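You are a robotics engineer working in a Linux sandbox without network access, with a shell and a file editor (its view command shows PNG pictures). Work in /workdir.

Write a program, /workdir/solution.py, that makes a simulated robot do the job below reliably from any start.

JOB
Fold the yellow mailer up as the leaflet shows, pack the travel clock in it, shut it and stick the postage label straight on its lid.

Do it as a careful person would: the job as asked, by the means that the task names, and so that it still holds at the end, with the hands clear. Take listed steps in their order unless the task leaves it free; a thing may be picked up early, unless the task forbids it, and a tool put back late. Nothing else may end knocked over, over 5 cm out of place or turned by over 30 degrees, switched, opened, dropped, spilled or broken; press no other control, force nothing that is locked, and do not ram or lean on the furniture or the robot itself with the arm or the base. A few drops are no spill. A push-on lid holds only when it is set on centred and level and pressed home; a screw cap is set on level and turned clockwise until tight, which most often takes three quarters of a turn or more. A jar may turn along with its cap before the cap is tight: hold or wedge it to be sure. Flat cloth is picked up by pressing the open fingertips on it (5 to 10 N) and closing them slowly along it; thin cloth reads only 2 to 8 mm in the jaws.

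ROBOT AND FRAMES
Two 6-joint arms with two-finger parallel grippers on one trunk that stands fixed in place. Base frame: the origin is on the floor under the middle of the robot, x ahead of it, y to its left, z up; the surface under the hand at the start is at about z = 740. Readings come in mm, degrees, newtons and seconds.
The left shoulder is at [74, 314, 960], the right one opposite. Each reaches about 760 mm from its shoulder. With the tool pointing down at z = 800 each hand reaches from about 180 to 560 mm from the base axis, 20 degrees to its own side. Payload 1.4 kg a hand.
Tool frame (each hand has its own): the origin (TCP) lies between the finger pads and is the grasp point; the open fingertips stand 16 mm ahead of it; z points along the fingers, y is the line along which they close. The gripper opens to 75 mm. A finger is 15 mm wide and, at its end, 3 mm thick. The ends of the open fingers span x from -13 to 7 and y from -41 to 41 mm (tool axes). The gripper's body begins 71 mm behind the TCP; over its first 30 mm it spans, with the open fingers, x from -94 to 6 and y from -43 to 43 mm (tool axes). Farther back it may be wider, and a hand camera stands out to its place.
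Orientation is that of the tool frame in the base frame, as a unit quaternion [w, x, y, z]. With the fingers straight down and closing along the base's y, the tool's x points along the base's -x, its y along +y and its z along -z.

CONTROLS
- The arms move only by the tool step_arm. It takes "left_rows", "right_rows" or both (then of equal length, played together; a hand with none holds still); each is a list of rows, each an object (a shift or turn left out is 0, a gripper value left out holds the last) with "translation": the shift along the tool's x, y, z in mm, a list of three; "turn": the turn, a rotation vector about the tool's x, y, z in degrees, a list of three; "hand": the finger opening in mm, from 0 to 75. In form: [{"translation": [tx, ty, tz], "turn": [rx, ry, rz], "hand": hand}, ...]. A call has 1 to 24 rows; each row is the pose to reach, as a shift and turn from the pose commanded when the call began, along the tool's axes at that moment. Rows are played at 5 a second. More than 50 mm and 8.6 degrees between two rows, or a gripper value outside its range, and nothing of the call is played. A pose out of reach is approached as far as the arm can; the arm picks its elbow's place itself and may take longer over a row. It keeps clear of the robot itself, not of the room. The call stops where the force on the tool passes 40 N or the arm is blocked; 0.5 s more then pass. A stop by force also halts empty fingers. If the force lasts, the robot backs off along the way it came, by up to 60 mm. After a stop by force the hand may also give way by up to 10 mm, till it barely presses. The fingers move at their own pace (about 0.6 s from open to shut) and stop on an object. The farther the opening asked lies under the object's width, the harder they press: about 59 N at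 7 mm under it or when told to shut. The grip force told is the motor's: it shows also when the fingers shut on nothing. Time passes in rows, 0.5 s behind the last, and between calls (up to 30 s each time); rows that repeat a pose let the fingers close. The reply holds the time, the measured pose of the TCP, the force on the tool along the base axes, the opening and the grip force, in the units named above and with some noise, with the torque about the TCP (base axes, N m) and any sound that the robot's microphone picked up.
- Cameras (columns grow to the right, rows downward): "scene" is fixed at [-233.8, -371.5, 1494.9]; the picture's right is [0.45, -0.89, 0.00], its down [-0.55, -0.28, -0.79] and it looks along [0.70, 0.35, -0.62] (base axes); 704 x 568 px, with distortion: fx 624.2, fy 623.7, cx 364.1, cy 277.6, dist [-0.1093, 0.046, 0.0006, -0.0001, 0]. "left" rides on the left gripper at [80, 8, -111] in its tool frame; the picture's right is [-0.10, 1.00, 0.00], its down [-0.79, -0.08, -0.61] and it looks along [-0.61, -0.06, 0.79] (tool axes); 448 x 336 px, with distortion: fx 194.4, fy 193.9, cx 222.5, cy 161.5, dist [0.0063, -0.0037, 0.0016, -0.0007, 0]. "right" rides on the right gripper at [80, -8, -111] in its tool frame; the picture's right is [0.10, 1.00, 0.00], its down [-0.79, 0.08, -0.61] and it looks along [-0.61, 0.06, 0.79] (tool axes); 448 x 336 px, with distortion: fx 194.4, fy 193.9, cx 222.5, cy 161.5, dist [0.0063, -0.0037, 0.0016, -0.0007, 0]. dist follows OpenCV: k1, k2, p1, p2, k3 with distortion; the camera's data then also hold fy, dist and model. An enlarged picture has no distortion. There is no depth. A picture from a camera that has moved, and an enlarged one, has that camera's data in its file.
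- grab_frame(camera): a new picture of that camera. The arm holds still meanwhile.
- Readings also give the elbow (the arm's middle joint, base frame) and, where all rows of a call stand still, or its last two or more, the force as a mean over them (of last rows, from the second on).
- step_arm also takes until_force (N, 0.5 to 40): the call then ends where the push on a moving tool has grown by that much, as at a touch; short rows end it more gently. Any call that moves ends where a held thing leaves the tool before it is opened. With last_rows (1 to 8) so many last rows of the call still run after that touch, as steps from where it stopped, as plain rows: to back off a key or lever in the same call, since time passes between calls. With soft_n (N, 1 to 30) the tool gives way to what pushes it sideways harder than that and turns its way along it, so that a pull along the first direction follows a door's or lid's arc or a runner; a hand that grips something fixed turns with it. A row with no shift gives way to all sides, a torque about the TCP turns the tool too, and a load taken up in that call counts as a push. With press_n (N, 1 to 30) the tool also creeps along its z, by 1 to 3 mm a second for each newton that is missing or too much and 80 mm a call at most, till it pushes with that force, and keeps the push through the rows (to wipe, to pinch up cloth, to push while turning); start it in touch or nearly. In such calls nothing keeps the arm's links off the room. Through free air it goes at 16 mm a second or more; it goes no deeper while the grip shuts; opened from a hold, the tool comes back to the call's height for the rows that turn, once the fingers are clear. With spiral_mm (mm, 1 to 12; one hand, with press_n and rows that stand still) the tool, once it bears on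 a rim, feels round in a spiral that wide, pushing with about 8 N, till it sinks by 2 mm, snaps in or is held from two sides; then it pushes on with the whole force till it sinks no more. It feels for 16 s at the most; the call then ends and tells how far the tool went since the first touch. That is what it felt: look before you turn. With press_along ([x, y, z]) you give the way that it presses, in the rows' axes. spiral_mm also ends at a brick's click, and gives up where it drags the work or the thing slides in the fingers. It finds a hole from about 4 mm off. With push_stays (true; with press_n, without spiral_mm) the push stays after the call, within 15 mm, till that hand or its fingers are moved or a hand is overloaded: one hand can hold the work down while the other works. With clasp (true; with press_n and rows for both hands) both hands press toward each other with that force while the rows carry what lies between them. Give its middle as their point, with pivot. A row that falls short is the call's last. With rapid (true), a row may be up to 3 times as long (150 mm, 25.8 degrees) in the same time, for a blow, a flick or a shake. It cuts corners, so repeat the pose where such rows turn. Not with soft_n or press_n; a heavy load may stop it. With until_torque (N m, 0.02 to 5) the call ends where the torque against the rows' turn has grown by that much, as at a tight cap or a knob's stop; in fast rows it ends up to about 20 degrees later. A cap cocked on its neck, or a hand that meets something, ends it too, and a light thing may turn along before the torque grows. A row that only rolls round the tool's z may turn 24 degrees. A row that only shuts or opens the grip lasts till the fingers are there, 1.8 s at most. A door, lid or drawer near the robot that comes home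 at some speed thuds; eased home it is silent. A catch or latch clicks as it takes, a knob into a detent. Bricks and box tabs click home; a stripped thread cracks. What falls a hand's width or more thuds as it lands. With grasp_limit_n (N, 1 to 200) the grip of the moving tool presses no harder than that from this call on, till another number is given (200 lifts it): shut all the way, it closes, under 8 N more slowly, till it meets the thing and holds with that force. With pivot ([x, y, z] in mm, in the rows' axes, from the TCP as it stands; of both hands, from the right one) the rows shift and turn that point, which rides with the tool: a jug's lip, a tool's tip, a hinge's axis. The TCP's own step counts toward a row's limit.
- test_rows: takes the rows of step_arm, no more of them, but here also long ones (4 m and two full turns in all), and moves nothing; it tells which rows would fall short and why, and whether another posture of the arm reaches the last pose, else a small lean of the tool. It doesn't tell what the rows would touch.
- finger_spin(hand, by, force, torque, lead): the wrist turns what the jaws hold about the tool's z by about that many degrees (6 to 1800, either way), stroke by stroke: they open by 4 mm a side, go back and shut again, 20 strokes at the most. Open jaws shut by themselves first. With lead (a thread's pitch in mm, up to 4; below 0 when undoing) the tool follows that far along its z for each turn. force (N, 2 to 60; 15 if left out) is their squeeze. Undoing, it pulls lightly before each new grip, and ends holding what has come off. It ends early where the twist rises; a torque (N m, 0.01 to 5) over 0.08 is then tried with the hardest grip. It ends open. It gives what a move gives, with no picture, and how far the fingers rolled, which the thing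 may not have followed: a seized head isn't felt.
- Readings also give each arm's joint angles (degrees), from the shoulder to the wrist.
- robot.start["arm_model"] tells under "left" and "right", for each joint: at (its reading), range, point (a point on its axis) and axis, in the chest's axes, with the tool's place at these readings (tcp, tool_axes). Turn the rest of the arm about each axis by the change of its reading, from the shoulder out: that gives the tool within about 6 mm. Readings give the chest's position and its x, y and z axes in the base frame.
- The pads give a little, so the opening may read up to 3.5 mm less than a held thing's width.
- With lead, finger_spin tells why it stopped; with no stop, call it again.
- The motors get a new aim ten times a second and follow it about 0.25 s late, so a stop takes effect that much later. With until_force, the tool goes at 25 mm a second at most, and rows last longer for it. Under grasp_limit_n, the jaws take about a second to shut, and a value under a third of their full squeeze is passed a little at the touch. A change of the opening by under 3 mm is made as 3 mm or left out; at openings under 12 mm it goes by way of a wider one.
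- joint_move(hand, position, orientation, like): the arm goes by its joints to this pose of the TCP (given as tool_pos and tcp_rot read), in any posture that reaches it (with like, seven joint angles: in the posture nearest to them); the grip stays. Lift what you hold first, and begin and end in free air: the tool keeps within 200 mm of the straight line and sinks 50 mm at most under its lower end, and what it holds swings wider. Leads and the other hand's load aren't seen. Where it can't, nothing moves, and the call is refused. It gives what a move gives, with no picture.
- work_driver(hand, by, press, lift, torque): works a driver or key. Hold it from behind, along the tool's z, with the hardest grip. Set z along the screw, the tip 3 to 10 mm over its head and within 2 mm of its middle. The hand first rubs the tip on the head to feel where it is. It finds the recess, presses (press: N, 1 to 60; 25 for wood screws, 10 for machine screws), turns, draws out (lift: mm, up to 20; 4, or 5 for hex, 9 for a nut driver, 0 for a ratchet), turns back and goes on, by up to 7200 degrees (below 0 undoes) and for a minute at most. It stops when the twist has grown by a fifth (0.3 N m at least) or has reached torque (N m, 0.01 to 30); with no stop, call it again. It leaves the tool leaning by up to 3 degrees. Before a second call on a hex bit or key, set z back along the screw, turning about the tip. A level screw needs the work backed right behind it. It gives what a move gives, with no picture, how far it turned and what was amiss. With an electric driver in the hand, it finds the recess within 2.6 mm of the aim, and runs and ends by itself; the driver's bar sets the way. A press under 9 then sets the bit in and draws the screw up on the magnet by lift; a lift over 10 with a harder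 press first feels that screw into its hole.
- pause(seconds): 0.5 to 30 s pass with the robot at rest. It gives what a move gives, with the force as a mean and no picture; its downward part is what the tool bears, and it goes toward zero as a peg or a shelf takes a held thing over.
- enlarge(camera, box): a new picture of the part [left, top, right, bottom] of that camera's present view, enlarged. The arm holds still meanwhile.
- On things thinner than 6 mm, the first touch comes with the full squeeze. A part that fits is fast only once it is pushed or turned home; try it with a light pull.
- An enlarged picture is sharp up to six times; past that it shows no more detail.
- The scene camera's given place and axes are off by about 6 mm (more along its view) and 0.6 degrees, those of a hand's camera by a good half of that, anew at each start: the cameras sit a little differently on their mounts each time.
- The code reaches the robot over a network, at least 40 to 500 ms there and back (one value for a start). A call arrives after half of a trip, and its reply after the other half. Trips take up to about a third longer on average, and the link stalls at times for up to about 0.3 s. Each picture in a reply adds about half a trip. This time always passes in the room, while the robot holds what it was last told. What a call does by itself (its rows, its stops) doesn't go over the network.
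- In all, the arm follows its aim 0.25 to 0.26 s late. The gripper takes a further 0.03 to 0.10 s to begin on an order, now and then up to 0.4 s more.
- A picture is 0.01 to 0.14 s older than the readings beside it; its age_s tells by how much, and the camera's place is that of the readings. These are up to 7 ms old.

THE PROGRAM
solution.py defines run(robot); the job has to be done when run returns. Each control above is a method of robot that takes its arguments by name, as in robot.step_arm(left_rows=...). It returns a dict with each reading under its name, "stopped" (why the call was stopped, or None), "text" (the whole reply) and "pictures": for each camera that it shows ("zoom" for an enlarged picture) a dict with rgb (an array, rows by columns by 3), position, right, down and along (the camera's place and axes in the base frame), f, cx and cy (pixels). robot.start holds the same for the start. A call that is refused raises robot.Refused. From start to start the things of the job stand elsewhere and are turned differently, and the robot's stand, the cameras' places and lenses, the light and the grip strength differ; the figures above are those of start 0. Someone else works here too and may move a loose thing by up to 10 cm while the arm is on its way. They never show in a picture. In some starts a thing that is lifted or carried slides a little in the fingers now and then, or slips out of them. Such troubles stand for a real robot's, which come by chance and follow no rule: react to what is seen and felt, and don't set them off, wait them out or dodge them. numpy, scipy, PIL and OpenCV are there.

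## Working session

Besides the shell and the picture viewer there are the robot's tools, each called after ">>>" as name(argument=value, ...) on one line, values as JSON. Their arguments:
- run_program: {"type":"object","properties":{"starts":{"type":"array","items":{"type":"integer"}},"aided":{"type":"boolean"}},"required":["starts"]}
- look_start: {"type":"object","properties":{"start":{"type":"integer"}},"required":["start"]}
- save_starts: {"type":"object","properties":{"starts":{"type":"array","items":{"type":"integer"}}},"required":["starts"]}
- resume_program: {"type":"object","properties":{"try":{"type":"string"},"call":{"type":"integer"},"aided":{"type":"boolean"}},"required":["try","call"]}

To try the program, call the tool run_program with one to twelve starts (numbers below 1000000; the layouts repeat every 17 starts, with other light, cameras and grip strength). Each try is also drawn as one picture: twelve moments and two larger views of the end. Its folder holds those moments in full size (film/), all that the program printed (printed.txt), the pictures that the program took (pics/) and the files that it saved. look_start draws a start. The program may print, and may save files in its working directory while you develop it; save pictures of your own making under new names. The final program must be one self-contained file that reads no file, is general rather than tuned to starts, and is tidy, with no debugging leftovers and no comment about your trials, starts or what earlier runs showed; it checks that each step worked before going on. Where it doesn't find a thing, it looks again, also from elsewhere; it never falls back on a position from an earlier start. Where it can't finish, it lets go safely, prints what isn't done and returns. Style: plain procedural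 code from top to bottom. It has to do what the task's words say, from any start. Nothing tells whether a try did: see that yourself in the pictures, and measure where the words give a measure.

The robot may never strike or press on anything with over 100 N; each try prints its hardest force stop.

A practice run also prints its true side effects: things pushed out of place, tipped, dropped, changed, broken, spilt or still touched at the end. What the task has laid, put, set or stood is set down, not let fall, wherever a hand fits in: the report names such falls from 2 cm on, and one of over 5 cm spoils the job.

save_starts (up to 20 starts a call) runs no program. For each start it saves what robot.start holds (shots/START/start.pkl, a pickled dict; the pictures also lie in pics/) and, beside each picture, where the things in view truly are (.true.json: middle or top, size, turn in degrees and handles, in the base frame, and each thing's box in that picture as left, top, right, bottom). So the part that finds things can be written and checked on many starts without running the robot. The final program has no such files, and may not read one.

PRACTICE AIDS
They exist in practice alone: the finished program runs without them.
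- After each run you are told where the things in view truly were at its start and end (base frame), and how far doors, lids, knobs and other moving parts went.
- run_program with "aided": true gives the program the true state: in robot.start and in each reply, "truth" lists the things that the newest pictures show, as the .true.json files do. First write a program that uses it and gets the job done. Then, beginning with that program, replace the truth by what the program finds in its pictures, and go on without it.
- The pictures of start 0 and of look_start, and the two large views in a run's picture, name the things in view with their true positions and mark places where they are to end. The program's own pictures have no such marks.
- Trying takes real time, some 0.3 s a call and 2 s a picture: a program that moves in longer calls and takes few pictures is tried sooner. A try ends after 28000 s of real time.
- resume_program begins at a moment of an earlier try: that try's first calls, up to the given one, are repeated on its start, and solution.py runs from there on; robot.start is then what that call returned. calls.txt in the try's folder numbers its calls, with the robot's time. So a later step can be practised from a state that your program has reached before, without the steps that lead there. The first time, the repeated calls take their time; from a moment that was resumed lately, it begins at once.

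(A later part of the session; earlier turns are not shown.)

>>> resume_program(try="005_start8", call=43, aided=true)

```text
start 8: the program crashed; ended at 59 s after 1 calls; force stops 0; side effects: none; picture: runs/022_start8/film.png
truly, at the start (base frame, mm): yellow mailer middle [394.0, 2.0, 741.0], turned -104.0 degrees; travel clock middle [454.0, 381.0, 752.0], turned -168.0 degrees; yellow mailer inside top [398.0, 1.0, 743.0], turned -104.0 degrees; postage label middle [493.0, -245.0, 815.0], turned -107.0 degrees; yellow mailer right inner wall middle [353.0, -159.0, 741.0], turned to 0.0 degrees (shut 90.0, open 0.0); yellow mailer right wall top middle [360.0, -134.0, 741.0], turned to 0.0 degrees (shut 90.0, open 0.0); yellow mailer right front ear middle [296.0, -84.0, 741.0], turned to -0.0 degrees (shut 90.0, open 0.0); yellow mailer right outer wall middle [367.0, -107.0, 741.0], turned to -0.0 degrees (shut 90.0, open 0.0); yellow mailer right back ear middle [440.0, -120.0, 741.0], turned to 0.0 degrees (shut 90.0, open 0.0); yellow mailer front wall middle [321.0, 20.0, 741.0], turned to 0.0 degrees (shut 90.0, open 0.0); yellow mailer back wall middle [467.0, -17.0, 741.0], turned to -0.0 degrees (shut 90.0, open 0.0); yellow mailer right lid wing middle [517.0, -126.0, 741.0], turned to 0.0 degrees (shut 90.0, open 0.0); label feeder middle [532.0, -257.0, 777.0], turned -107.0 degrees; yellow mailer lid middle [539.0, -35.0, 741.0], turned to -0.0 degrees (shut 90.0, open 0.0); yellow mailer left front ear middle [348.0, 124.0, 741.0], turned to -0.0 degrees (shut 90.0, open 0.0); yellow mailer left outer wall middle [422.0, 111.0, 741.0], turned to -0.0 degrees (shut 90.0, open 0.0)
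truly, at the end (base frame, mm): yellow mailer middle [394.0, 2.0, 741.0], turned -104.0 degrees; travel clock middle [454.0, 381.0, 752.0], turned -168.0 degrees; yellow mailer inside top [398.0, 1.0, 743.0], turned -104.0 degrees; postage label middle [493.0, -245.0, 815.0], turned -107.0 degrees; yellow mailer back wall middle [467.0, -17.0, 741.0], turned to -0.0 degrees (shut 90.0, open 0.0); yellow mailer front wall middle [321.0, 20.0, 741.0], turned to 0.0 degrees (shut 90.0, open 0.0); yellow mailer left outer wall middle [422.0, 111.0, 741.0], turned to -0.0 degrees (shut 90.0, open 0.0); yellow mailer right outer wall middle [367.0, -107.0, 741.0], turned to -0.0 degrees (shut 90.0, open 0.0); yellow mailer left back ear middle [492.0, 88.0, 741.0], turned to 0.0 degrees (shut 90.0, open 0.0); yellow mailer right back ear middle [440.0, -120.0, 741.0], turned to 0.0 degrees (shut 90.0, open 0.0); yellow mailer lid middle [539.0, -35.0, 741.0], turned to -0.0 degrees (shut 90.0, open 0.0); yellow mailer left wall top middle [428.0, 138.0, 741.0], turned to -0.0 degrees (shut 90.0, open 0.0); yellow mailer right wall top middle [360.0, -134.0, 741.0], turned to 0.0 degrees (shut 90.0, open 0.0); yellow mailer left front ear middle [348.0, 124.0, 741.0], turned to -0.0 degrees (shut 90.0, open 0.0); yellow mailer right front ear middle [296.0, -84.0, 741.0], turned to -0.0 degrees (shut 90.0, open 0.0); yellow mailer left lid wing middle [563.0, 56.0, 741.0], turned to 0.0 degrees (shut 90.0, open 0.0)
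truly, parts that move: yellow mailer right inner wall turns from 90 (shut) to 0 (open) degrees: 0 at the start, 0 to 0 on the way, 0 at the end; yellow mailer right wall top turns from 90 (shut) to 0 (open) degrees: 0 at the start, 0 to 0 on the way, 0 at the end; yellow mailer right front ear turns from 90 (shut) to 0 (open) degrees: -0 at the start, -0 to -0 on the way, -0 at the end; yellow mailer right outer wall turns from 90 (shut) to 0 (open) degrees: -0 at the start, -0 to -0 on the way, -0 at the end; yellow mailer right back ear turns from 90 (shut) to 0 (open) degrees: 0 at the start, 0 to 0 on the way, 0 at the end; yellow mailer front wall turns from 90 (shut) to 0 (open) degrees: 0 at the start, 0 to 0 on the way, 0 at the end; yellow mailer back wall turns from 90 (shut) to 0 (open) degrees: -0 at the start, -0 to -0 on the way, -0 at the end; yellow mailer right lid wing turns from 90 (shut) to 0 (open) degrees: 0 at the start, 0 to 0 on the way, 0 at the end
stopped
```

```bash
cd /workdir && ./nt && ./show - all 55-999 3 380
```

```text
runs/022_start8
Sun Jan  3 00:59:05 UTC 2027
#44 t59 L(3.0 18.3 77.8) e(-3.1 -1.7 64.3) f(3.0 7.1 -24) o75.1 R(189.6 -49.8 205.9) e(-1.9 -0.2 0.9) f(0.1 -0.1 -1) o75.1  M 394 2 741 y-104 t0 |   left hand out of reach, approached as far as the ar
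stoppedTraceback (most recent call last):
  File "/workdir/./show", line 14, in <module>
    save(montage(ims,cols,w,w*3//4))
         ~~~~~~~^^^^^^^^^^^^^^^^^^^
  File "/workdir/dev/off.py", line 20, in montage
    return np.vstack([np.hstack(ims[i:i+cols]) for i in range(0,len(ims),cols)])
           ~~~~~~~~~^^^^^^^^^^^^^^^^^^^^^^^^^^^^^^^^^^^^^^^^^^^^^^^^^^^^^^^^^^^^
    return _nx.concatenate(arrs, 0, dtype=dtype, casting=casting)
           ~~~~~~~~~~~~~~~^^^^^^^^^^^^^^^^^^^^^^^^^^^^^^^^^^^^^^^
ValueError: need at least one array to concatenate
```

View /workdir/pics/m.png

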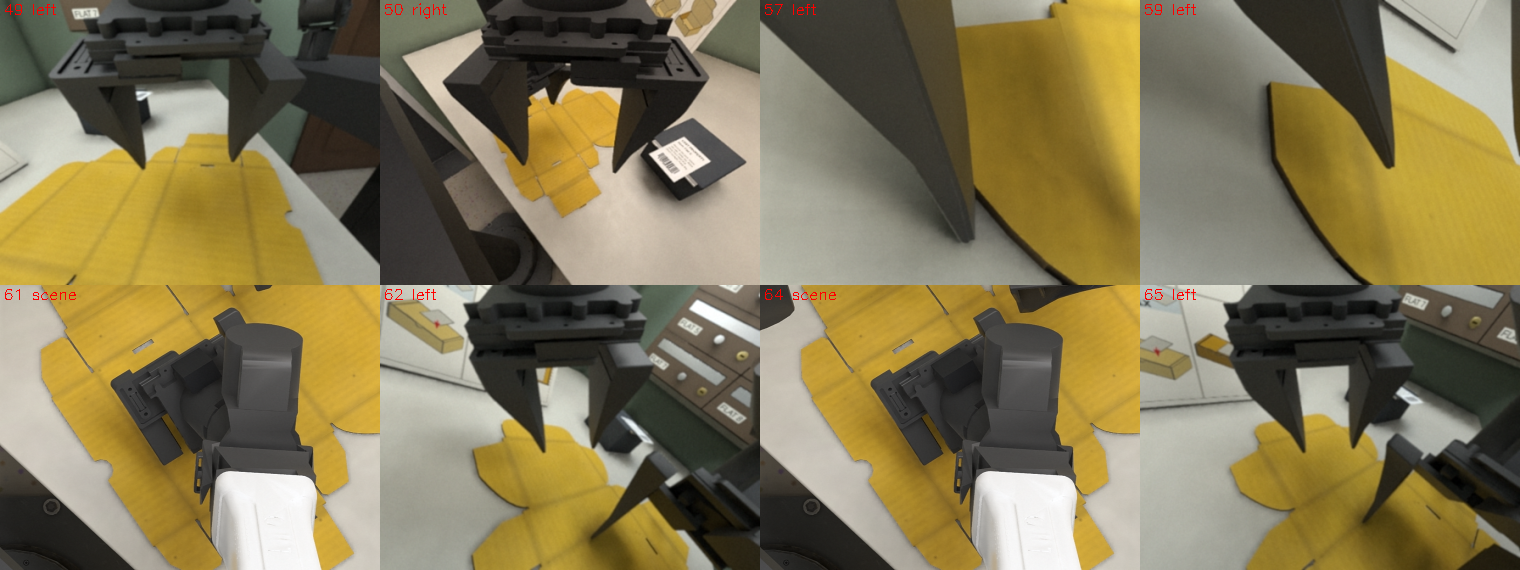

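```bash
cd /workdir; cat runs/022_start8/notes.txt | cut -c1-900 | tail -20; wc -l src/*.py dev/*.py; cat src/a_geom.py src/b_arm.py
```

```text
#44 t59 L(3.0 18.3 77.8) e(-3.1 -1.7 64.3) f(3.0 7.1 -24) o75.1 R(189.6 -49.8 205.9) e(-1.9 -0.2 0.9) f(0.1 -0.1 -1) o75.1  M 394 2 741 y-104 t0 |   left hand out of reach, approached as far as the arm can: row 9 (row 9: the arm would meet the other arm; short by 4.0 mm and 1.0 degrees)
  103 src/a_geom.py
  229 src/b_arm.py
   57 src/c_vis.py
  134 src/d_blank.py
  106 src/e_cal.py
  154 src/f_fit.py
   51 src/g_fold.py
   98 dev/base.py
  185 dev/devtools.py
   33 dev/e1.py
   22 dev/kin.py
   29 dev/lay.py
   15 dev/m.py
   16 dev/m2.py
   15 dev/m3.py
   18 dev/m4.py
   30 dev/off.py
   19 dev/rect.py
   15 dev/util.py
   42 dev/vis0.py
   28 dev/x.py
 1399 total
import cv2
import numpy as np
from scipy.ndimage import map_coordinates
from scipy.optimize import least_squares
from scipy.spatial.transform import Rotation

SIDES = ('left', 'right')
SIGN = {'left': -1, 'right': 1}
OTHER = {'left': 'right', 'right': 'left'}
X, Y, Z = np.eye(3)
TABLE = 740.0
TIP = np.array([0.0, 0.0, 16.0])
S = {}


class Failed(Exception):
    """A step of the job could not be done."""


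# ---------------------------------------------------------------- geometry

def unit(v):
    v = np.asarray(v, float)
    return v / np.linalg.norm(v)


def cosd(a):
    return np.cos(np.radians(a))


def sind(a):
    return np.sin(np.radians(a))


def rot(axis, degrees):
    return cv2.Rodrigues(unit(axis) * np.radians(degrees))[0]


def rotvec(R):
    """Rotation vector in degrees."""
    return np.degrees(Rotation.from_matrix(R).as_rotvec())


def pose(p=(0, 0, 0), R=None):
    T = np.eye(4)
    T[:3, 3] = p
    if R is not None:
        T[:3, :3] = R
    return T


def inv(T):
    return pose(-T[:3, :3].T @ T[:3, 3], T[:3, :3].T)


def apply(T, points):
    return np.asarray(points, float) @ T[:3, :3].T + T[:3, 3]


def twist(d):
    """Pose from a shift (mm) and a rotation vector (degrees)."""
    return pose(d[:3], cv2.Rodrigues(np.radians(np.asarray(d[3:6], float)))[0])


def untwist(T):
    return np.r_[T[:3, 3], rotvec(T[:3, :3])]


def about(point, axis, degrees):
    R = rot(axis, degrees)
    return pose(np.asarray(point, float) - R @ np.asarray(point, float), R)


def flat(x, y, yaw, z=TABLE):
    return pose([x, y, z], rot(Z, yaw))


def yaw_of(T):
    return np.degrees(np.arctan2(T[1, 0], T[0, 0]))


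def wrap(angle, period=360):
    return (angle + period / 2) % period - period / 2


def axes(z, x=None, y=None):
    """Tool orientation from its z axis and the rough direction of its x or y axis."""
    z = unit(z)
    x = np.cross(y, z) if x is None else np.asarray(x, float)
    x = unit(x - z * np.dot(x, z))
    return np.stack([x, np.cross(z, x), z], 1)


def tip_at(p, R, point=TIP):
    """Tool pose that puts a point of the tool at p."""
    return pose(np.asarray(p, float) - R @ np.asarray(point, float), R)


def between(A, B, t):
    R = A[:3, :3] @ cv2.Rodrigues(np.radians(t * rotvec(A[:3, :3].T @ B[:3, :3])))[0]
    return tip_at((1 - t) * apply(A, TIP) + t * apply(B, TIP), R)


# ---------------------------------------------------------------- arms

JOINTS = [0, 1, 3, 4, 5, 6]
STIFFNESS = np.array([80, 80, 80, 10, 10, 10.])
# An arm's calibration: joint offsets, base pose, camera mount, sag per N m, link stretch.
CAL_SPREAD = np.r_[1, 1.5, 1.5, 2, 2, 3, 8, 5, 4, .4, .5, .4, 3, 3, 3, .3, .4, .3, .1, .15, .8, .4, .7, .7]


def chain(side, q, stretch=(0, 0)):
    """Tool pose, joint points and joint axes of the nominal arm."""
    m = S['model'][side]
    T, points, directions = pose(S['chest']), [], []
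    for k in range(6):
        if k in (2, 3):
            T = T @ pose(stretch[k - 2] * unit(m['point'][k] - m['point'][k - 1]))
        points.append(apply(T, m['point'][k]))
        directions.append(T[:3, :3] @ m['axis'][k])
        T = T @ about(m['point'][k], m['axis'][k], q[k] - m['at'][k])
    return T @ m['tool'], np.array(points), np.array(directions)


def weight_torque(side, q):
    """Rough torque of the arm's own weight on each joint."""
    T, p, a = chain(side, q)
    centres = np.array([p[0], (p[1] + p[2]) / 2, (p[2] + p[3]) / 2, p[4], p[5], apply(T, [-44, 0, -85])])
    weights = np.array([0, 1.47, .98, .47, .4, .7]) * 9.81e-3
    levers = [weights[k:] @ (centres[k:] - p[k]) for k in range(6)]
    return np.array([r[0] * a[k, 1] - r[1] * a[k, 0] for k, r in enumerate(levers)])


def true_chain(side, q, cal, torque):
    T, p, a = chain(side, q + cal[:6] + np.r_[0, cal[18:22], 0] * torque, cal[22:24])
    shoulder = pose(p[0])
    B = shoulder @ twist(cal[6:12]) @ inv(shoulder)
    return B @ T, apply(B, p), a @ B[:3, :3].T


def solve(side, goal, q):
    """Joint readings at which the tool truly stands at the goal, and how far it falls short."""
    m = S['model'][side]
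    q = np.array(q, float)
    for _ in range(25):
        T, p, a = true_chain(side, q, S['cal'][side], weight_torque(side, q))
        tip = apply(T, TIP)
        miss = np.r_[apply(goal, TIP) - tip, rotvec(goal[:3, :3] @ T[:3, :3].T)]
        jac = np.c_[np.radians(np.cross(a, tip - p)), a].T
        for _ in range(2):
            step = np.linalg.solve(jac.T @ jac + 1e-3 * np.eye(6), jac.T @ miss)
            jac = jac * ~(((q <= m['low']) & (step < 0)) | ((q >= m['high']) & (step > 0)))
        step *= min(1, 15 / max(np.abs(step).max(), 1e-9))
        q, before = np.clip(q + step, m['low'], m['high']), q
        if np.abs(q - before).max() < .05:
            break
    return q, np.linalg.norm(miss)


def joints(side):
    return np.array(S['reply'][side + '_joint angles'], float)[JOINTS]


def read_pose(side):
    w, x, y, z = S['reply'][side + '_tcp_rot']
    return pose(S['reply'][side + '_tool_pos'], Rotation.from_quat([x, y, z, w]).as_matrix())


def tool(side):
    """Where the tool truly is, by the readings and the calibration."""
    q = joints(side)
    return true_chain(side, q, S['cal'][side], weight_torque(side, q))[0] @ inv(chain(side, q)[0]) @ read_pose(side)


def opening(side):
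    return S['reply'][side + '_opening']


def resync(side):
    S['cmd'][side] = read_pose(side)
    S['q'][side] = joints(side)
    S['aim'][side] = tool(side)
    S['push'][side] = np.zeros(3)


def begin(robot):
    start = robot.start
    S.update(robot=robot, reply=start, chest=np.round(start['chest position']), sounds='')
    for key in ('model', 'cal', 'mount', 'cmd', 'q', 'aim', 'hand', 'way', 'lag', 'lags', 'push'):
        S[key] = {}
    for side in SIDES:
        m = start['arm_model'][side]
        limits = np.array(m['range'], float)[JOINTS]
        S['model'][side] = {
            'at': np.array(m['at'], float)[JOINTS], 'point': np.array(m['point'], float)[JOINTS],
            'axis': np.array([unit(m['axis'][j]) for j in JOINTS]), 'low': limits[:, 0] + [3, 3, 24, 3, 3, 3],
            'high': limits[:, 1] - 3,
            'tool': pose(m['tcp'], Rotation.from_matrix(np.array(m['tool_axes']).T).as_matrix())}
        S['cal'][side] = np.zeros(len(CAL_SPREAD))
        S['mount'][side] = inv(read_pose(side)) @ camera_pose(start['pictures'][side])
        S['hand'][side] = opening(side)
        S['way'][side] = np.zeros(6)
        S['lag'][side] = np.zeros((3, 6))
        S['lags'][side] = []
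        resync(side)


def command(side, goal, push):
    """The pose to command so that the soft arm comes to rest at the goal, its fingertips pushing with that force."""
    q = solve(side, goal, S['q'][side])[0]
    S['way'][side] = np.clip(S['way'][side] + (q - S['q'][side]) / .15, -1, 1)
    S['q'][side] = q
    friction, sag, bias = S['lag'][side]
    T, p, a = chain(side, q)
    strain = np.degrees(np.cross(a, apply(T, TIP) - p) @ push / 1000 / STIFFNESS)
    return chain(side, q + friction * S['way'][side] + sag * weight_torque(side, q) + bias + strain)[0]


def learn_lag(side):
    """With the arm at rest in free air, update its joints' friction and sag."""
    q = joints(side)
    T, p, a = chain(side, q)
    now, cmd = read_pose(side), S['cmd'][side]
    jac = np.c_[np.radians(np.cross(a, now[:3, 3] - p)), a].T
    behind = np.linalg.solve(jac, np.r_[cmd[:3, 3] - now[:3, 3], rotvec(cmd[:3, :3] @ now[:3, :3].T)])
    S['lags'][side].append((behind, S['way'][side].copy(), weight_torque(side, q)))
    behind, way, torque = map(np.array, zip(*S['lags'][side]))
    for k in range(6):
        A = np.r_[np.c_[way[:, k], torque[:, k], np.ones(len(way))], np.diag([.7, .5, 1.])]
        S['lag'][side][:, k] = np.linalg.lstsq(A, np.r_[np.clip(behind[:, k], -2.5, 2.5), .15, 0, 0], rcond=None)[0]


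def play(paths, **options):
    """Play paths (side: list of (true pose, opening, push)) together. False if the robot stopped early."""
    count = max(map(len, paths.values()))
    steps, last = [], dict(S['cmd'])
    for i in range(count):
        goals = {side: path[min(i, len(path) - 1)] for side, path in paths.items()}
        cmds = {side: command(side, goals[side][0], goals[side][2]) for side in paths}
        planned(goals)
        moves = [untwist(inv(last[side]) @ cmds[side]) for side in paths]
        parts = 1 + int(max(max(np.linalg.norm(d[:3]) / 47, np.linalg.norm(d[3:]) / 8.3) for d in moves))
        for k in range(1, parts + 1):
            steps.append({side: (between(last[side], cmds[side], k / parts), goals[side][1]) for side in paths})
        last.update(cmds)
    for side in paths:
        S['aim'][side], _, S['push'][side] = paths[side][-1]
    size = 24 if len(steps) <= 24 else 20
    for i in range(0, len(steps), size):
        rows = {side + '_rows': [] for side in paths}
        for side in paths:
            for step in steps[i:i + size]:
                d, hand = untwist(inv(S['cmd'][side]) @ step[side][0]), step[side][1]
                row = {'translation': d[:3].tolist(), 'turn': d[3:].tolist()}
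                if hand is not None:
                    row['hand'] = S['hand'][side] = float(np.clip(hand, 0, 75))
                rows[side + '_rows'].append(row)
        S['reply'] = S['robot'].step_arm(**rows, **options)
        for side in paths:
            S['cmd'][side] = steps[i:i + size][-1][side][0]
        heard()
        if S['reply']['stopped'] or 'out of reach' in S['reply']['text']:
            note('STOPPED', S['reply']['stopped'])
            for side in paths:
                resync(side)
            return False
    return True


def move(left=None, right=None, hands=(None, None), pushes=(None, None), mm=35, rows=1, hold=0, **options):
    """Move either or both tools through a pose or a list of poses, at most mm a row and at least rows a leg.

    A pose in a list may be a tuple (pose, push) or (pose, push, opening). Pushes are in the mailer's axes."""
    ways = {}
    for side, way, hand, push in zip(SIDES, (left, right), hands, pushes):
        if way is not None:
            ways[side] = [(S['aim'][side], S['push'][side], None)]
            for stop in way if isinstance(way, list) else [way]:
                T, force, gap = (stop + (hand,))[:3] if isinstance(stop, tuple) else (stop, push, hand)
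                ways[side].append((T, np.zeros(3) if force is None else S['M'][:3, :3] @ force, gap))
    paths = {side: [] for side in ways}
    for i in range(1, max(map(len, ways.values()))):
        legs = {side: (way[min(i - 1, len(way) - 1)], way[min(i, len(way) - 1)]) for side, way in ways.items()}
        count = max(rows, 1 + int(max(max(np.linalg.norm(apply(b[0], TIP) - apply(a[0], TIP)) / (mm + .01),
                                          np.linalg.norm(untwist(inv(a[0]) @ b[0])[3:]) / 7.6) for a, b in legs.values())))
        for side, (a, b) in legs.items():
            paths[side] += [(between(a[0], b[0], t), b[2], a[1] + t * (b[1] - a[1])) for t in np.arange(1, count + 1) / count]
    return play({side: path + path[-1:] * hold for side, path in paths.items()}, **options)


def go(side, way, hand=None, push=None, **options):
    return move(**{side: way}, hands=(hand, hand), pushes=(push, push), **options)


def grip(side, hand, rows=2, **options):
    return play({side: [(S['aim'][side], hand, S['push'][side])] * rows}, **options)


def settle(side, goal, tolerance=.7, tries=3):
    """Correct the tool in free air until the readings put it at the goal."""
    for _ in range(tries):
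        miss = apply(goal, TIP) - apply(tool(side), TIP)
        if np.linalg.norm(miss) < tolerance:
            return
        way = S['way'][side].copy()
        go(side, pose(.7 * miss) @ S['aim'][side])


def wait(seconds):
    S['reply'] = S['robot'].pause(seconds=seconds)
    heard()


def hand_axes(side, heading, lean=0, tilt=0, roll=0):
    """Fingers down, leaning toward a heading (degrees inward from straight ahead), the camera behind them.

    A tilt turns the pad of the outer finger upward."""
    R = rot(Z, SIGN[side] * heading) @ rot(X, SIGN[side] * tilt) @ rot(Y, -lean) @ axes(-Z, x=-X)
    return R @ rot(Z, -SIGN[side] * roll)


def hand_parts(gap):
    """The hand's shape in the tool frame, as the corners of convex parts."""
    def block(xs, ys, zs):
        return [(x, y, z) for x in xs for y in ys for z in zs]
    sections = [(16.5, -3, 2), (-20, -37, 9), (-38, -53, 17), (-52, -90, 27), (-66, -90, 27)]
    parts = [block((-92, 8), (-45, 45), (-66, -86)), block((-70, -18), (-26, 26), (-86, -200)),
             block((-18, 105), (-20, 20), (-104, -138))]
    for s in (-1, 1):
        parts += [[p for z, x, y in sections[k:k + 2] for p in block((x, 7.5), (s * gap / 2, s * (gap / 2 + y)), (z,))] for k in range(4)]
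    return np.array(parts, float)
```

```bash
cd /workdir; cat src/c_vis.py src/d_blank.py src/e_cal.py
```

```text
# ---------------------------------------------------------------- cameras

def camera_pose(picture):
    R = np.array([picture['right'], picture['down'], picture['along']], float).T
    return pose(picture['position'], Rotation.from_matrix(R).as_matrix())


def pixels(view, c):
    """Pixels of points given in the camera's frame."""
    depth = np.maximum(c[..., 2], 1)
    x, y = np.clip(c[..., 0] / depth, -1.7, 1.7), np.clip(c[..., 1] / depth, -1.7, 1.7)
    if view.get('dist') is not None:
        k1, k2, p1, p2, k3 = view['dist']
        r2 = np.minimum(x * x + y * y, 2.5)
        g = 1 + k1 * r2 + k2 * r2 ** 2 + k3 * r2 ** 3
        x, y = x * g + 2 * p1 * x * y + p2 * (r2 + 2 * x * x), y * g + p1 * (r2 + 2 * y * y) + 2 * p2 * x * y
    return np.stack([view['f'] * x + view['cx'], view.get('fy', view['f']) * y + view['cy']], -1)


def project(view, points):
    return pixels(view, apply(inv(view['pose']), points))


def rays(view, points):
    """Directions through pixels, in the camera's frame."""
    K = np.array([[view['f'], 0, view['cx']], [0, view.get('fy', view['f']), view['cy']], [0, 0, 1.]])
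    dist = np.array(view['dist'], float) if view.get('dist') is not None else None
    q = cv2.undistortPoints(np.asarray(points, float).reshape(-1, 1, 2), K, dist)[:, 0]
    return np.c_[q, np.ones(len(q))]


def on_level(view, points, z):
    """Where the rays through pixels meet the level z."""
    d = rays(view, points) @ view['pose'][:3, :3].T
    return view['pose'][:3, 3] + d * ((z - view['pose'][2, 3]) / d[:, 2])[:, None]


def look(camera, box=None):
    """A new picture, with the calibrated pose of its camera."""
    if box is None:
        view = dict(S['robot'].grab_frame(camera=camera)['pictures'][camera])
    else:
        view = dict(S['robot'].enlarge(camera=camera, box=[int(v) for v in box])['pictures']['zoom'])
    view['name'] = camera
    if camera == 'scene':
        view['pose'] = S.get('scene fix', np.eye(4)) @ camera_pose(view)
    else:
        view['pose'] = tool(camera) @ twist(S['cal'][camera][12:18]) @ S['mount'][camera]
    view['tools'] = {side: (tool(side), opening(side), joints(side)) for side in SIDES}
    keep(view)
    return view


def sample(image, q):
    return map_coordinates(image, [q[..., 1], q[..., 0]], order=1, mode='nearest')


# ---------------------------------------------------------------- the mailer

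# The mailer's frame: origin under the middle of its floor, x to the right, y toward the lid.
CARD = 3.0


def mirrored(half):
    return half + [(-x, y) for x, y in half[::-1]]


def make_panels():
    """name: (parent, point on the crease, axis that folds it up, outline), all on the flat blank."""
    panels = {
        'floor': (None, None, None, mirrored([(88.2, -51.5), (88.2, 51.5)])),
        'front': ('floor', (0, -51.5), -X, mirrored([(3, -89.2), (8, -92.2), (11.1, -99.6), (86.3, -99.6), (86.3, -51.5)])),
        'back': ('floor', (0, 51.5), X, mirrored([(86.3, 51.5), (86.3, 100.7)])),
        'lid': ('back', (0, 99.6), X, mirrored([(78.2, 99.6), (78.2, 200.5)])),
        'tuck': ('lid', (0, 199), X, mirrored([(72.8, 199), (72.8, 220.6), (71.2, 228.4), (66, 235.9), (59.9, 240), (50.8, 241.9)]))}
    sides = {
        'outer': ('floor', 88.2, [(88.2, -51.5), (95.3, -53), (137.8, -53), (137.8, 53), (95.3, 53), (88.2, 51.5)]),
        'top': ('outer', 136.2, [(136.2, -48.8), (143.1, -48.8), (143.1, 48.8), (136.2, 48.8)]),
        'inner': ('top', 143.1, [(143.1, -48.8), (150, -48.6), (190.4, -45.7), (190.4, -10.1), (193.3, -8), (193.3, 8),
                                 (190.4, 10.1), (190.4, 45.7), (150, 48.6), (143.1, 48.8)]),
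        'front ear': ('front', 84.9, [(84.9, -97.6), (108.2, -96.2), (133.1, -81.8), (133.1, -59), (129.3, -55.2), (84.9, -55.2)]),
        'back ear': ('back', 84.9, [(84.9, 55.2), (129.3, 55.2), (133.1, 59), (133.1, 81.8), (108.2, 96.2), (84.9, 97.6)]),
        'wing': ('lid', 76.6, [(76.6, 103), (83.8, 103.9), (89.4, 106.7), (97.5, 113.6), (104.1, 122), (110.3, 131.9),
                               (116.8, 145), (116.8, 179.4), (76.6, 194.2)])}
    for side in SIDES:
        s = SIGN[side]
        for name, (parent, x, outline) in sides.items():
            parent = parent if parent in panels else side + ' ' + parent
            panels[side + ' ' + name] = (parent, (s * x, 0), -s * Y, [(s * x, y) for x, y in outline][::s])
    return panels


PANELS = make_panels()


def panel_poses(angles):
    """For each panel, the pose that takes it from the flat blank to its place at these crease angles."""
    poses = {}
    for name, (parent, point, axis, _) in PANELS.items():
        poses[name] = poses[parent] @ about([*point, CARD / 2], axis, angles.get(name, 0)) if parent else np.eye(4)
    return poses


def on_blank(x, y):
    return any(cv2.pointPolygonTest(np.float32(p[3]), (float(x), float(y)), False) >= 0 for p in PANELS.values())


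def edge_points(outline, step):
    """Points along an outline, each with its outward normal."""
    outline = np.array(outline, float)
    points = []
    for a, b in zip(outline, np.roll(outline, -1, 0)):
        length = np.linalg.norm(b - a)
        count = int(length / step + .3) if length > 7 else 0
        points += [[*(a + (b - a) * (k + .5) / count), (b - a)[1] / length, (a - b)[0] / length] for k in range(count)]
    return points


def blank_rim():
    rim = np.array([e for p in PANELS.values() for e in edge_points(p[3], 5)
                    if not any(on_blank(e[0] + d * e[2], e[1] + d * e[3]) for d in (2, 5))])
    return np.c_[rim[:, :2], np.full(len(rim), CARD)], np.c_[rim[:, 2:], np.zeros(len(rim))]


RIM, RIM_OUT = blank_rim()


def yellow_mask(view):
    hsv = cv2.cvtColor(cv2.GaussianBlur(view['rgb'], (0, 0), .8), cv2.COLOR_RGB2HSV)
    return (hsv[..., 0] > 14) & (hsv[..., 0] < 34) & (hsv[..., 1] > 130) & (hsv[..., 2] > 60)


def search_blank(views):
    """Rough pose of the flat blank: the best overlap of its shape with the yellow in the pictures."""
    cell = 4
    x, y = np.meshgrid(np.arange(0, 900, cell), np.arange(-600, 700, cell))
    ground = np.dstack([x, y, np.full(x.shape, TABLE + CARD)])
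    votes = np.zeros(x.shape, np.float32)
    for view in views:
        vote = np.where(yellow_mask(view), 1., -1. * (view['rgb'].min(2) > 100)).astype(np.float32)
        q = project(view, ground).astype(np.float32)
        votes += cv2.remap(vote, q[..., 0], q[..., 1], cv2.INTER_LINEAR)
    best = (0, None)
    for yaw in range(0, 360, 3):
        shape = np.zeros((131, 131), np.float32)
        for panel in PANELS.values():
            cv2.fillPoly(shape, [np.int32(np.array(panel[3]) @ rot(Z, yaw)[:2, :2].T / cell + 65.5)], 1)
        _, score, _, (col, row) = cv2.minMaxLoc(cv2.filter2D(votes, -1, shape / shape.sum(), borderType=cv2.BORDER_CONSTANT))
        if score > best[0]:
            best = (score, flat(x[row, col], y[row, col], yaw))
    return best[1] if best[0] > .4 else None


def strongest(profile, steps):
    """Place and height of each profile's peak."""
    k, i = np.clip(profile.argmax(1), 1, profile.shape[1] - 2), np.arange(len(profile))
    bend = np.minimum(profile[i, k - 1] - 2 * profile[i, k] + profile[i, k + 1], -1e-6)
    return steps[k] + (steps[1] - steps[0]) * np.clip(.5 * (profile[i, k - 1] - profile[i, k + 1]) / bend, -1, 1), profile[i, k]


def fit_blank(view, M, reaches=(25, 15, 8, 4, 3)):
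    """Fit the flat blank's rim in one picture. Gives its pose in the camera's frame and that pose's weights."""
    rgb = view['rgb'].astype(np.float32)
    tint = cv2.GaussianBlur(rgb[..., :2].mean(2) - rgb[..., 2], (0, 0), .6)
    mask = yellow_mask(view)
    if mask.sum() < 1000:
        return None
    level, light, size = np.median(tint[mask]), rgb.max(2), np.array(tint.shape[::-1])
    C = inv(view['pose']) @ M
    for reach in reaches:
        q = pixels(view, apply(C, RIM))
        along = pixels(view, apply(C, RIM + np.cross(Z, RIM_OUT))) - q
        normal = along[:, ::-1] * [-1, 1] / (np.linalg.norm(along, axis=1)[:, None] + 1e-9)
        steps = np.arange(-reach - 3, reach + 3.1, .5)
        line = q[:, None] + steps[:, None] * normal[:, None]
        t, b = sample(tint, line), sample(light, line)
        shift, height = strongest((t[:, 4:-8] - t[:, 8:-4]) * (b[:, 12:] > .6 * b[:, :-12]), steps[6:-6])
        edge = q + shift[:, None] * normal
        ok = (height > .25 * level) & (apply(C, RIM)[:, 2] > 20) & (edge > 3).all(1) & (edge < size - 4).all(1)
        if ok.sum() < 25:
            return None

        def misses(d):
            return np.r_[((pixels(view, apply(C @ twist(d), RIM[ok])) - edge[ok]) * normal[ok]).sum(1), .02 * d]
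        fit = least_squares(misses, np.zeros(6), loss='cauchy', f_scale=max(.4, reach / 6))
        C = C @ twist(fit.x)
    if (np.abs(fit.fun[:-6]) < .5).sum() < max(25, .65 * ok.sum()):
        return None
    return C, np.linalg.inv(fit.jac.T @ fit.jac) * .5 ** 2


# ---------------------------------------------------------------- calibration

def finger_corners(gap):
    """The corners of the two fingertips that stand out in the hand camera's picture."""
    return np.array([[5.8, -gap / 2 - 1.3, 16], [5.8, gap / 2 + 1.3, 16]])


def sight_fingertips(side):
    """Rays from the hand's camera to its two fingertips, or None against a dark background."""
    corners = apply(inv(S['mount'][side]), finger_corners(opening(side)))
    col, row = pixels(S['robot'].start['pictures'][side], corners).mean(0)
    view = look(side, [col - 76, row - 57, col + 76, row + 57])
    zoom = view['f'] / S['robot'].start['pictures'][side]['f']
    found = []
    for q in pixels(view, corners):
        left, top = np.maximum(q - zoom * np.array([20, 18]), 0).astype(int)
        patch = view['rgb'][top:top + int(42 * zoom), left:left + int(40 * zoom)].max(2)
        patch = cv2.resize(cv2.GaussianBlur(patch, (0, 0), .7), None, fx=3, fy=3, interpolation=cv2.INTER_CUBIC)
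        dark, bright = np.percentile(patch, [5, 70])
        labels = cv2.connectedComponents(np.uint8(patch < (dark + bright) / 2))[1]
        if bright - dark < 40 or not labels[-1].any():
            return None
        rows, cols = np.nonzero(labels == np.bincount(labels[-1][labels[-1] > 0]).argmax())
        if rows.min() == 0:
            return None
        found.append([left + (cols[rows < rows.min() + 3 * zoom].mean() + .5) / 3 - .5, top + rows.min() / 3 - .5])
    seen = rays(view, found)[:, :2]
    expected = corners[:, :2] / corners[:, 2:]
    gap = np.abs(np.diff(seen - expected, axis=0)[0])
    return (seen, opening(side)) if gap[0] < .06 and gap[1] < .015 else None


def fit_calibration(sights, tips):
    """Fit both arms' errors, their cameras' mounts and the blank's place to all sightings."""
    count, M0 = len(CAL_SPREAD), S['M']

    def arm_misses(side, x, M):
        cal = x * CAL_SPREAD
        mount = twist(cal[12:18]) @ S['mount'][side]
        misses = [x]
        for q, torque, fine, C, weight in sights[side]:
            misses.append(weight @ untwist(inv(true_chain(side, q, cal, torque)[0] @ fine @ mount @ C) @ M))
        for seen, gap in tips[side]:
            c = apply(inv(mount), finger_corners(gap))
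            misses.append((c[:, :2] / c[:, 2:] - seen).ravel() / .0012)
        return np.concatenate(misses)

    def misses(x):
        M = M0 @ flat(*x[-3:], z=0)
        return np.r_[arm_misses('left', x[:count], M), arm_misses('right', x[count:-3], M), x[-3:] / 30]
    first = np.r_[S['cal']['left'] / CAL_SPREAD, S['cal']['right'] / CAL_SPREAD, 0, 0, 0]
    fit = least_squares(misses, first, loss='soft_l1', f_scale=2.5, max_nfev=15)
    S['M'] = M0 @ flat(*fit.x[-3:], z=0)
    for side, x in zip(SIDES, (fit.x[:count], fit.x[count:-3])):
        before = tool(side)
        S['cal'][side] = x * CAL_SPREAD
        S['aim'][side] = tool(side) @ inv(before) @ S['aim'][side]
    note('cal', round(fit.cost), len(fit.fun), S['M'][:3, 3], yaw_of(S['M']), S['cal'])


def lookout(side, heading=40):
    return tip_at([290, -SIGN[side] * 210 + 30, 945], hand_axes(side, heading, -5))


def find_blank():
    for heading in (40, 10, 70):
        move(lookout('left', heading), lookout('right', heading), hands=(75, 75))
        for side in SIDES:
            learn_lag(side)
        views = [look(side) for side in SIDES]
        rough = search_blank(views)
        for view in views:
            fit = fit_blank(view, rough) if rough is not None else None
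            if fit:
                T = view['pose'] @ fit[0]
                S['M'] = flat(T[0, 3], T[1, 3], yaw_of(T))
                return
    raise Failed('the flat mailer was not found')


def calibrate():
    """Look at the flat blank from several postures with each hand."""
    sights, tips = {side: [] for side in SIDES}, {side: [] for side in SIDES}
    centre = apply(S['M'], [0, 30, 0])
    centre[0] = np.clip(centre[0], 320, 430)
    postures = [(0, 40, 110, 20, 0, 0), (30, 60, 50, 90, 0, 0), (40, 30, 70, 90, 25, 50), (0, 60, 50, 90, 45, -70),
                (-50, 50, 60, 20, 35, 20), (-30, -30, 60, 45, 15, -60), (30, -20, 80, 90, 20, 0), (-20, 100, 70, 60, -10, 0)]
    for side in SIDES:
        for ahead, aside, up, heading, lean, roll in postures:
            go(side, tip_at(centre + [ahead, -SIGN[side] * aside, up], hand_axes(side, heading, lean, 0, roll)), hold=1)
            learn_lag(side)
            fit = fit_blank(look(side), S['M'])
            if fit:
                q = joints(side)
                slack = np.diag([.4, .4, .3, .08, .08, .08]) ** 2
                sights[side].append((q, weight_torque(side, q), inv(chain(side, q)[0]) @ read_pose(side), fit[0],
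                                     np.linalg.cholesky(np.linalg.inv(fit[1] + slack)).T))
            if len(tips[side]) < 2:
                tips[side] += filter(None, [sight_fingertips(side)])
        note(side, len(sights[side]), tips[side], S['lag'][side])
        if len(sights[side]) < 4 or not tips[side]:
            raise Failed('the %s hand could not be calibrated' % side)
        go(side, lookout(side))
    fit_calibration(sights, tips)
```

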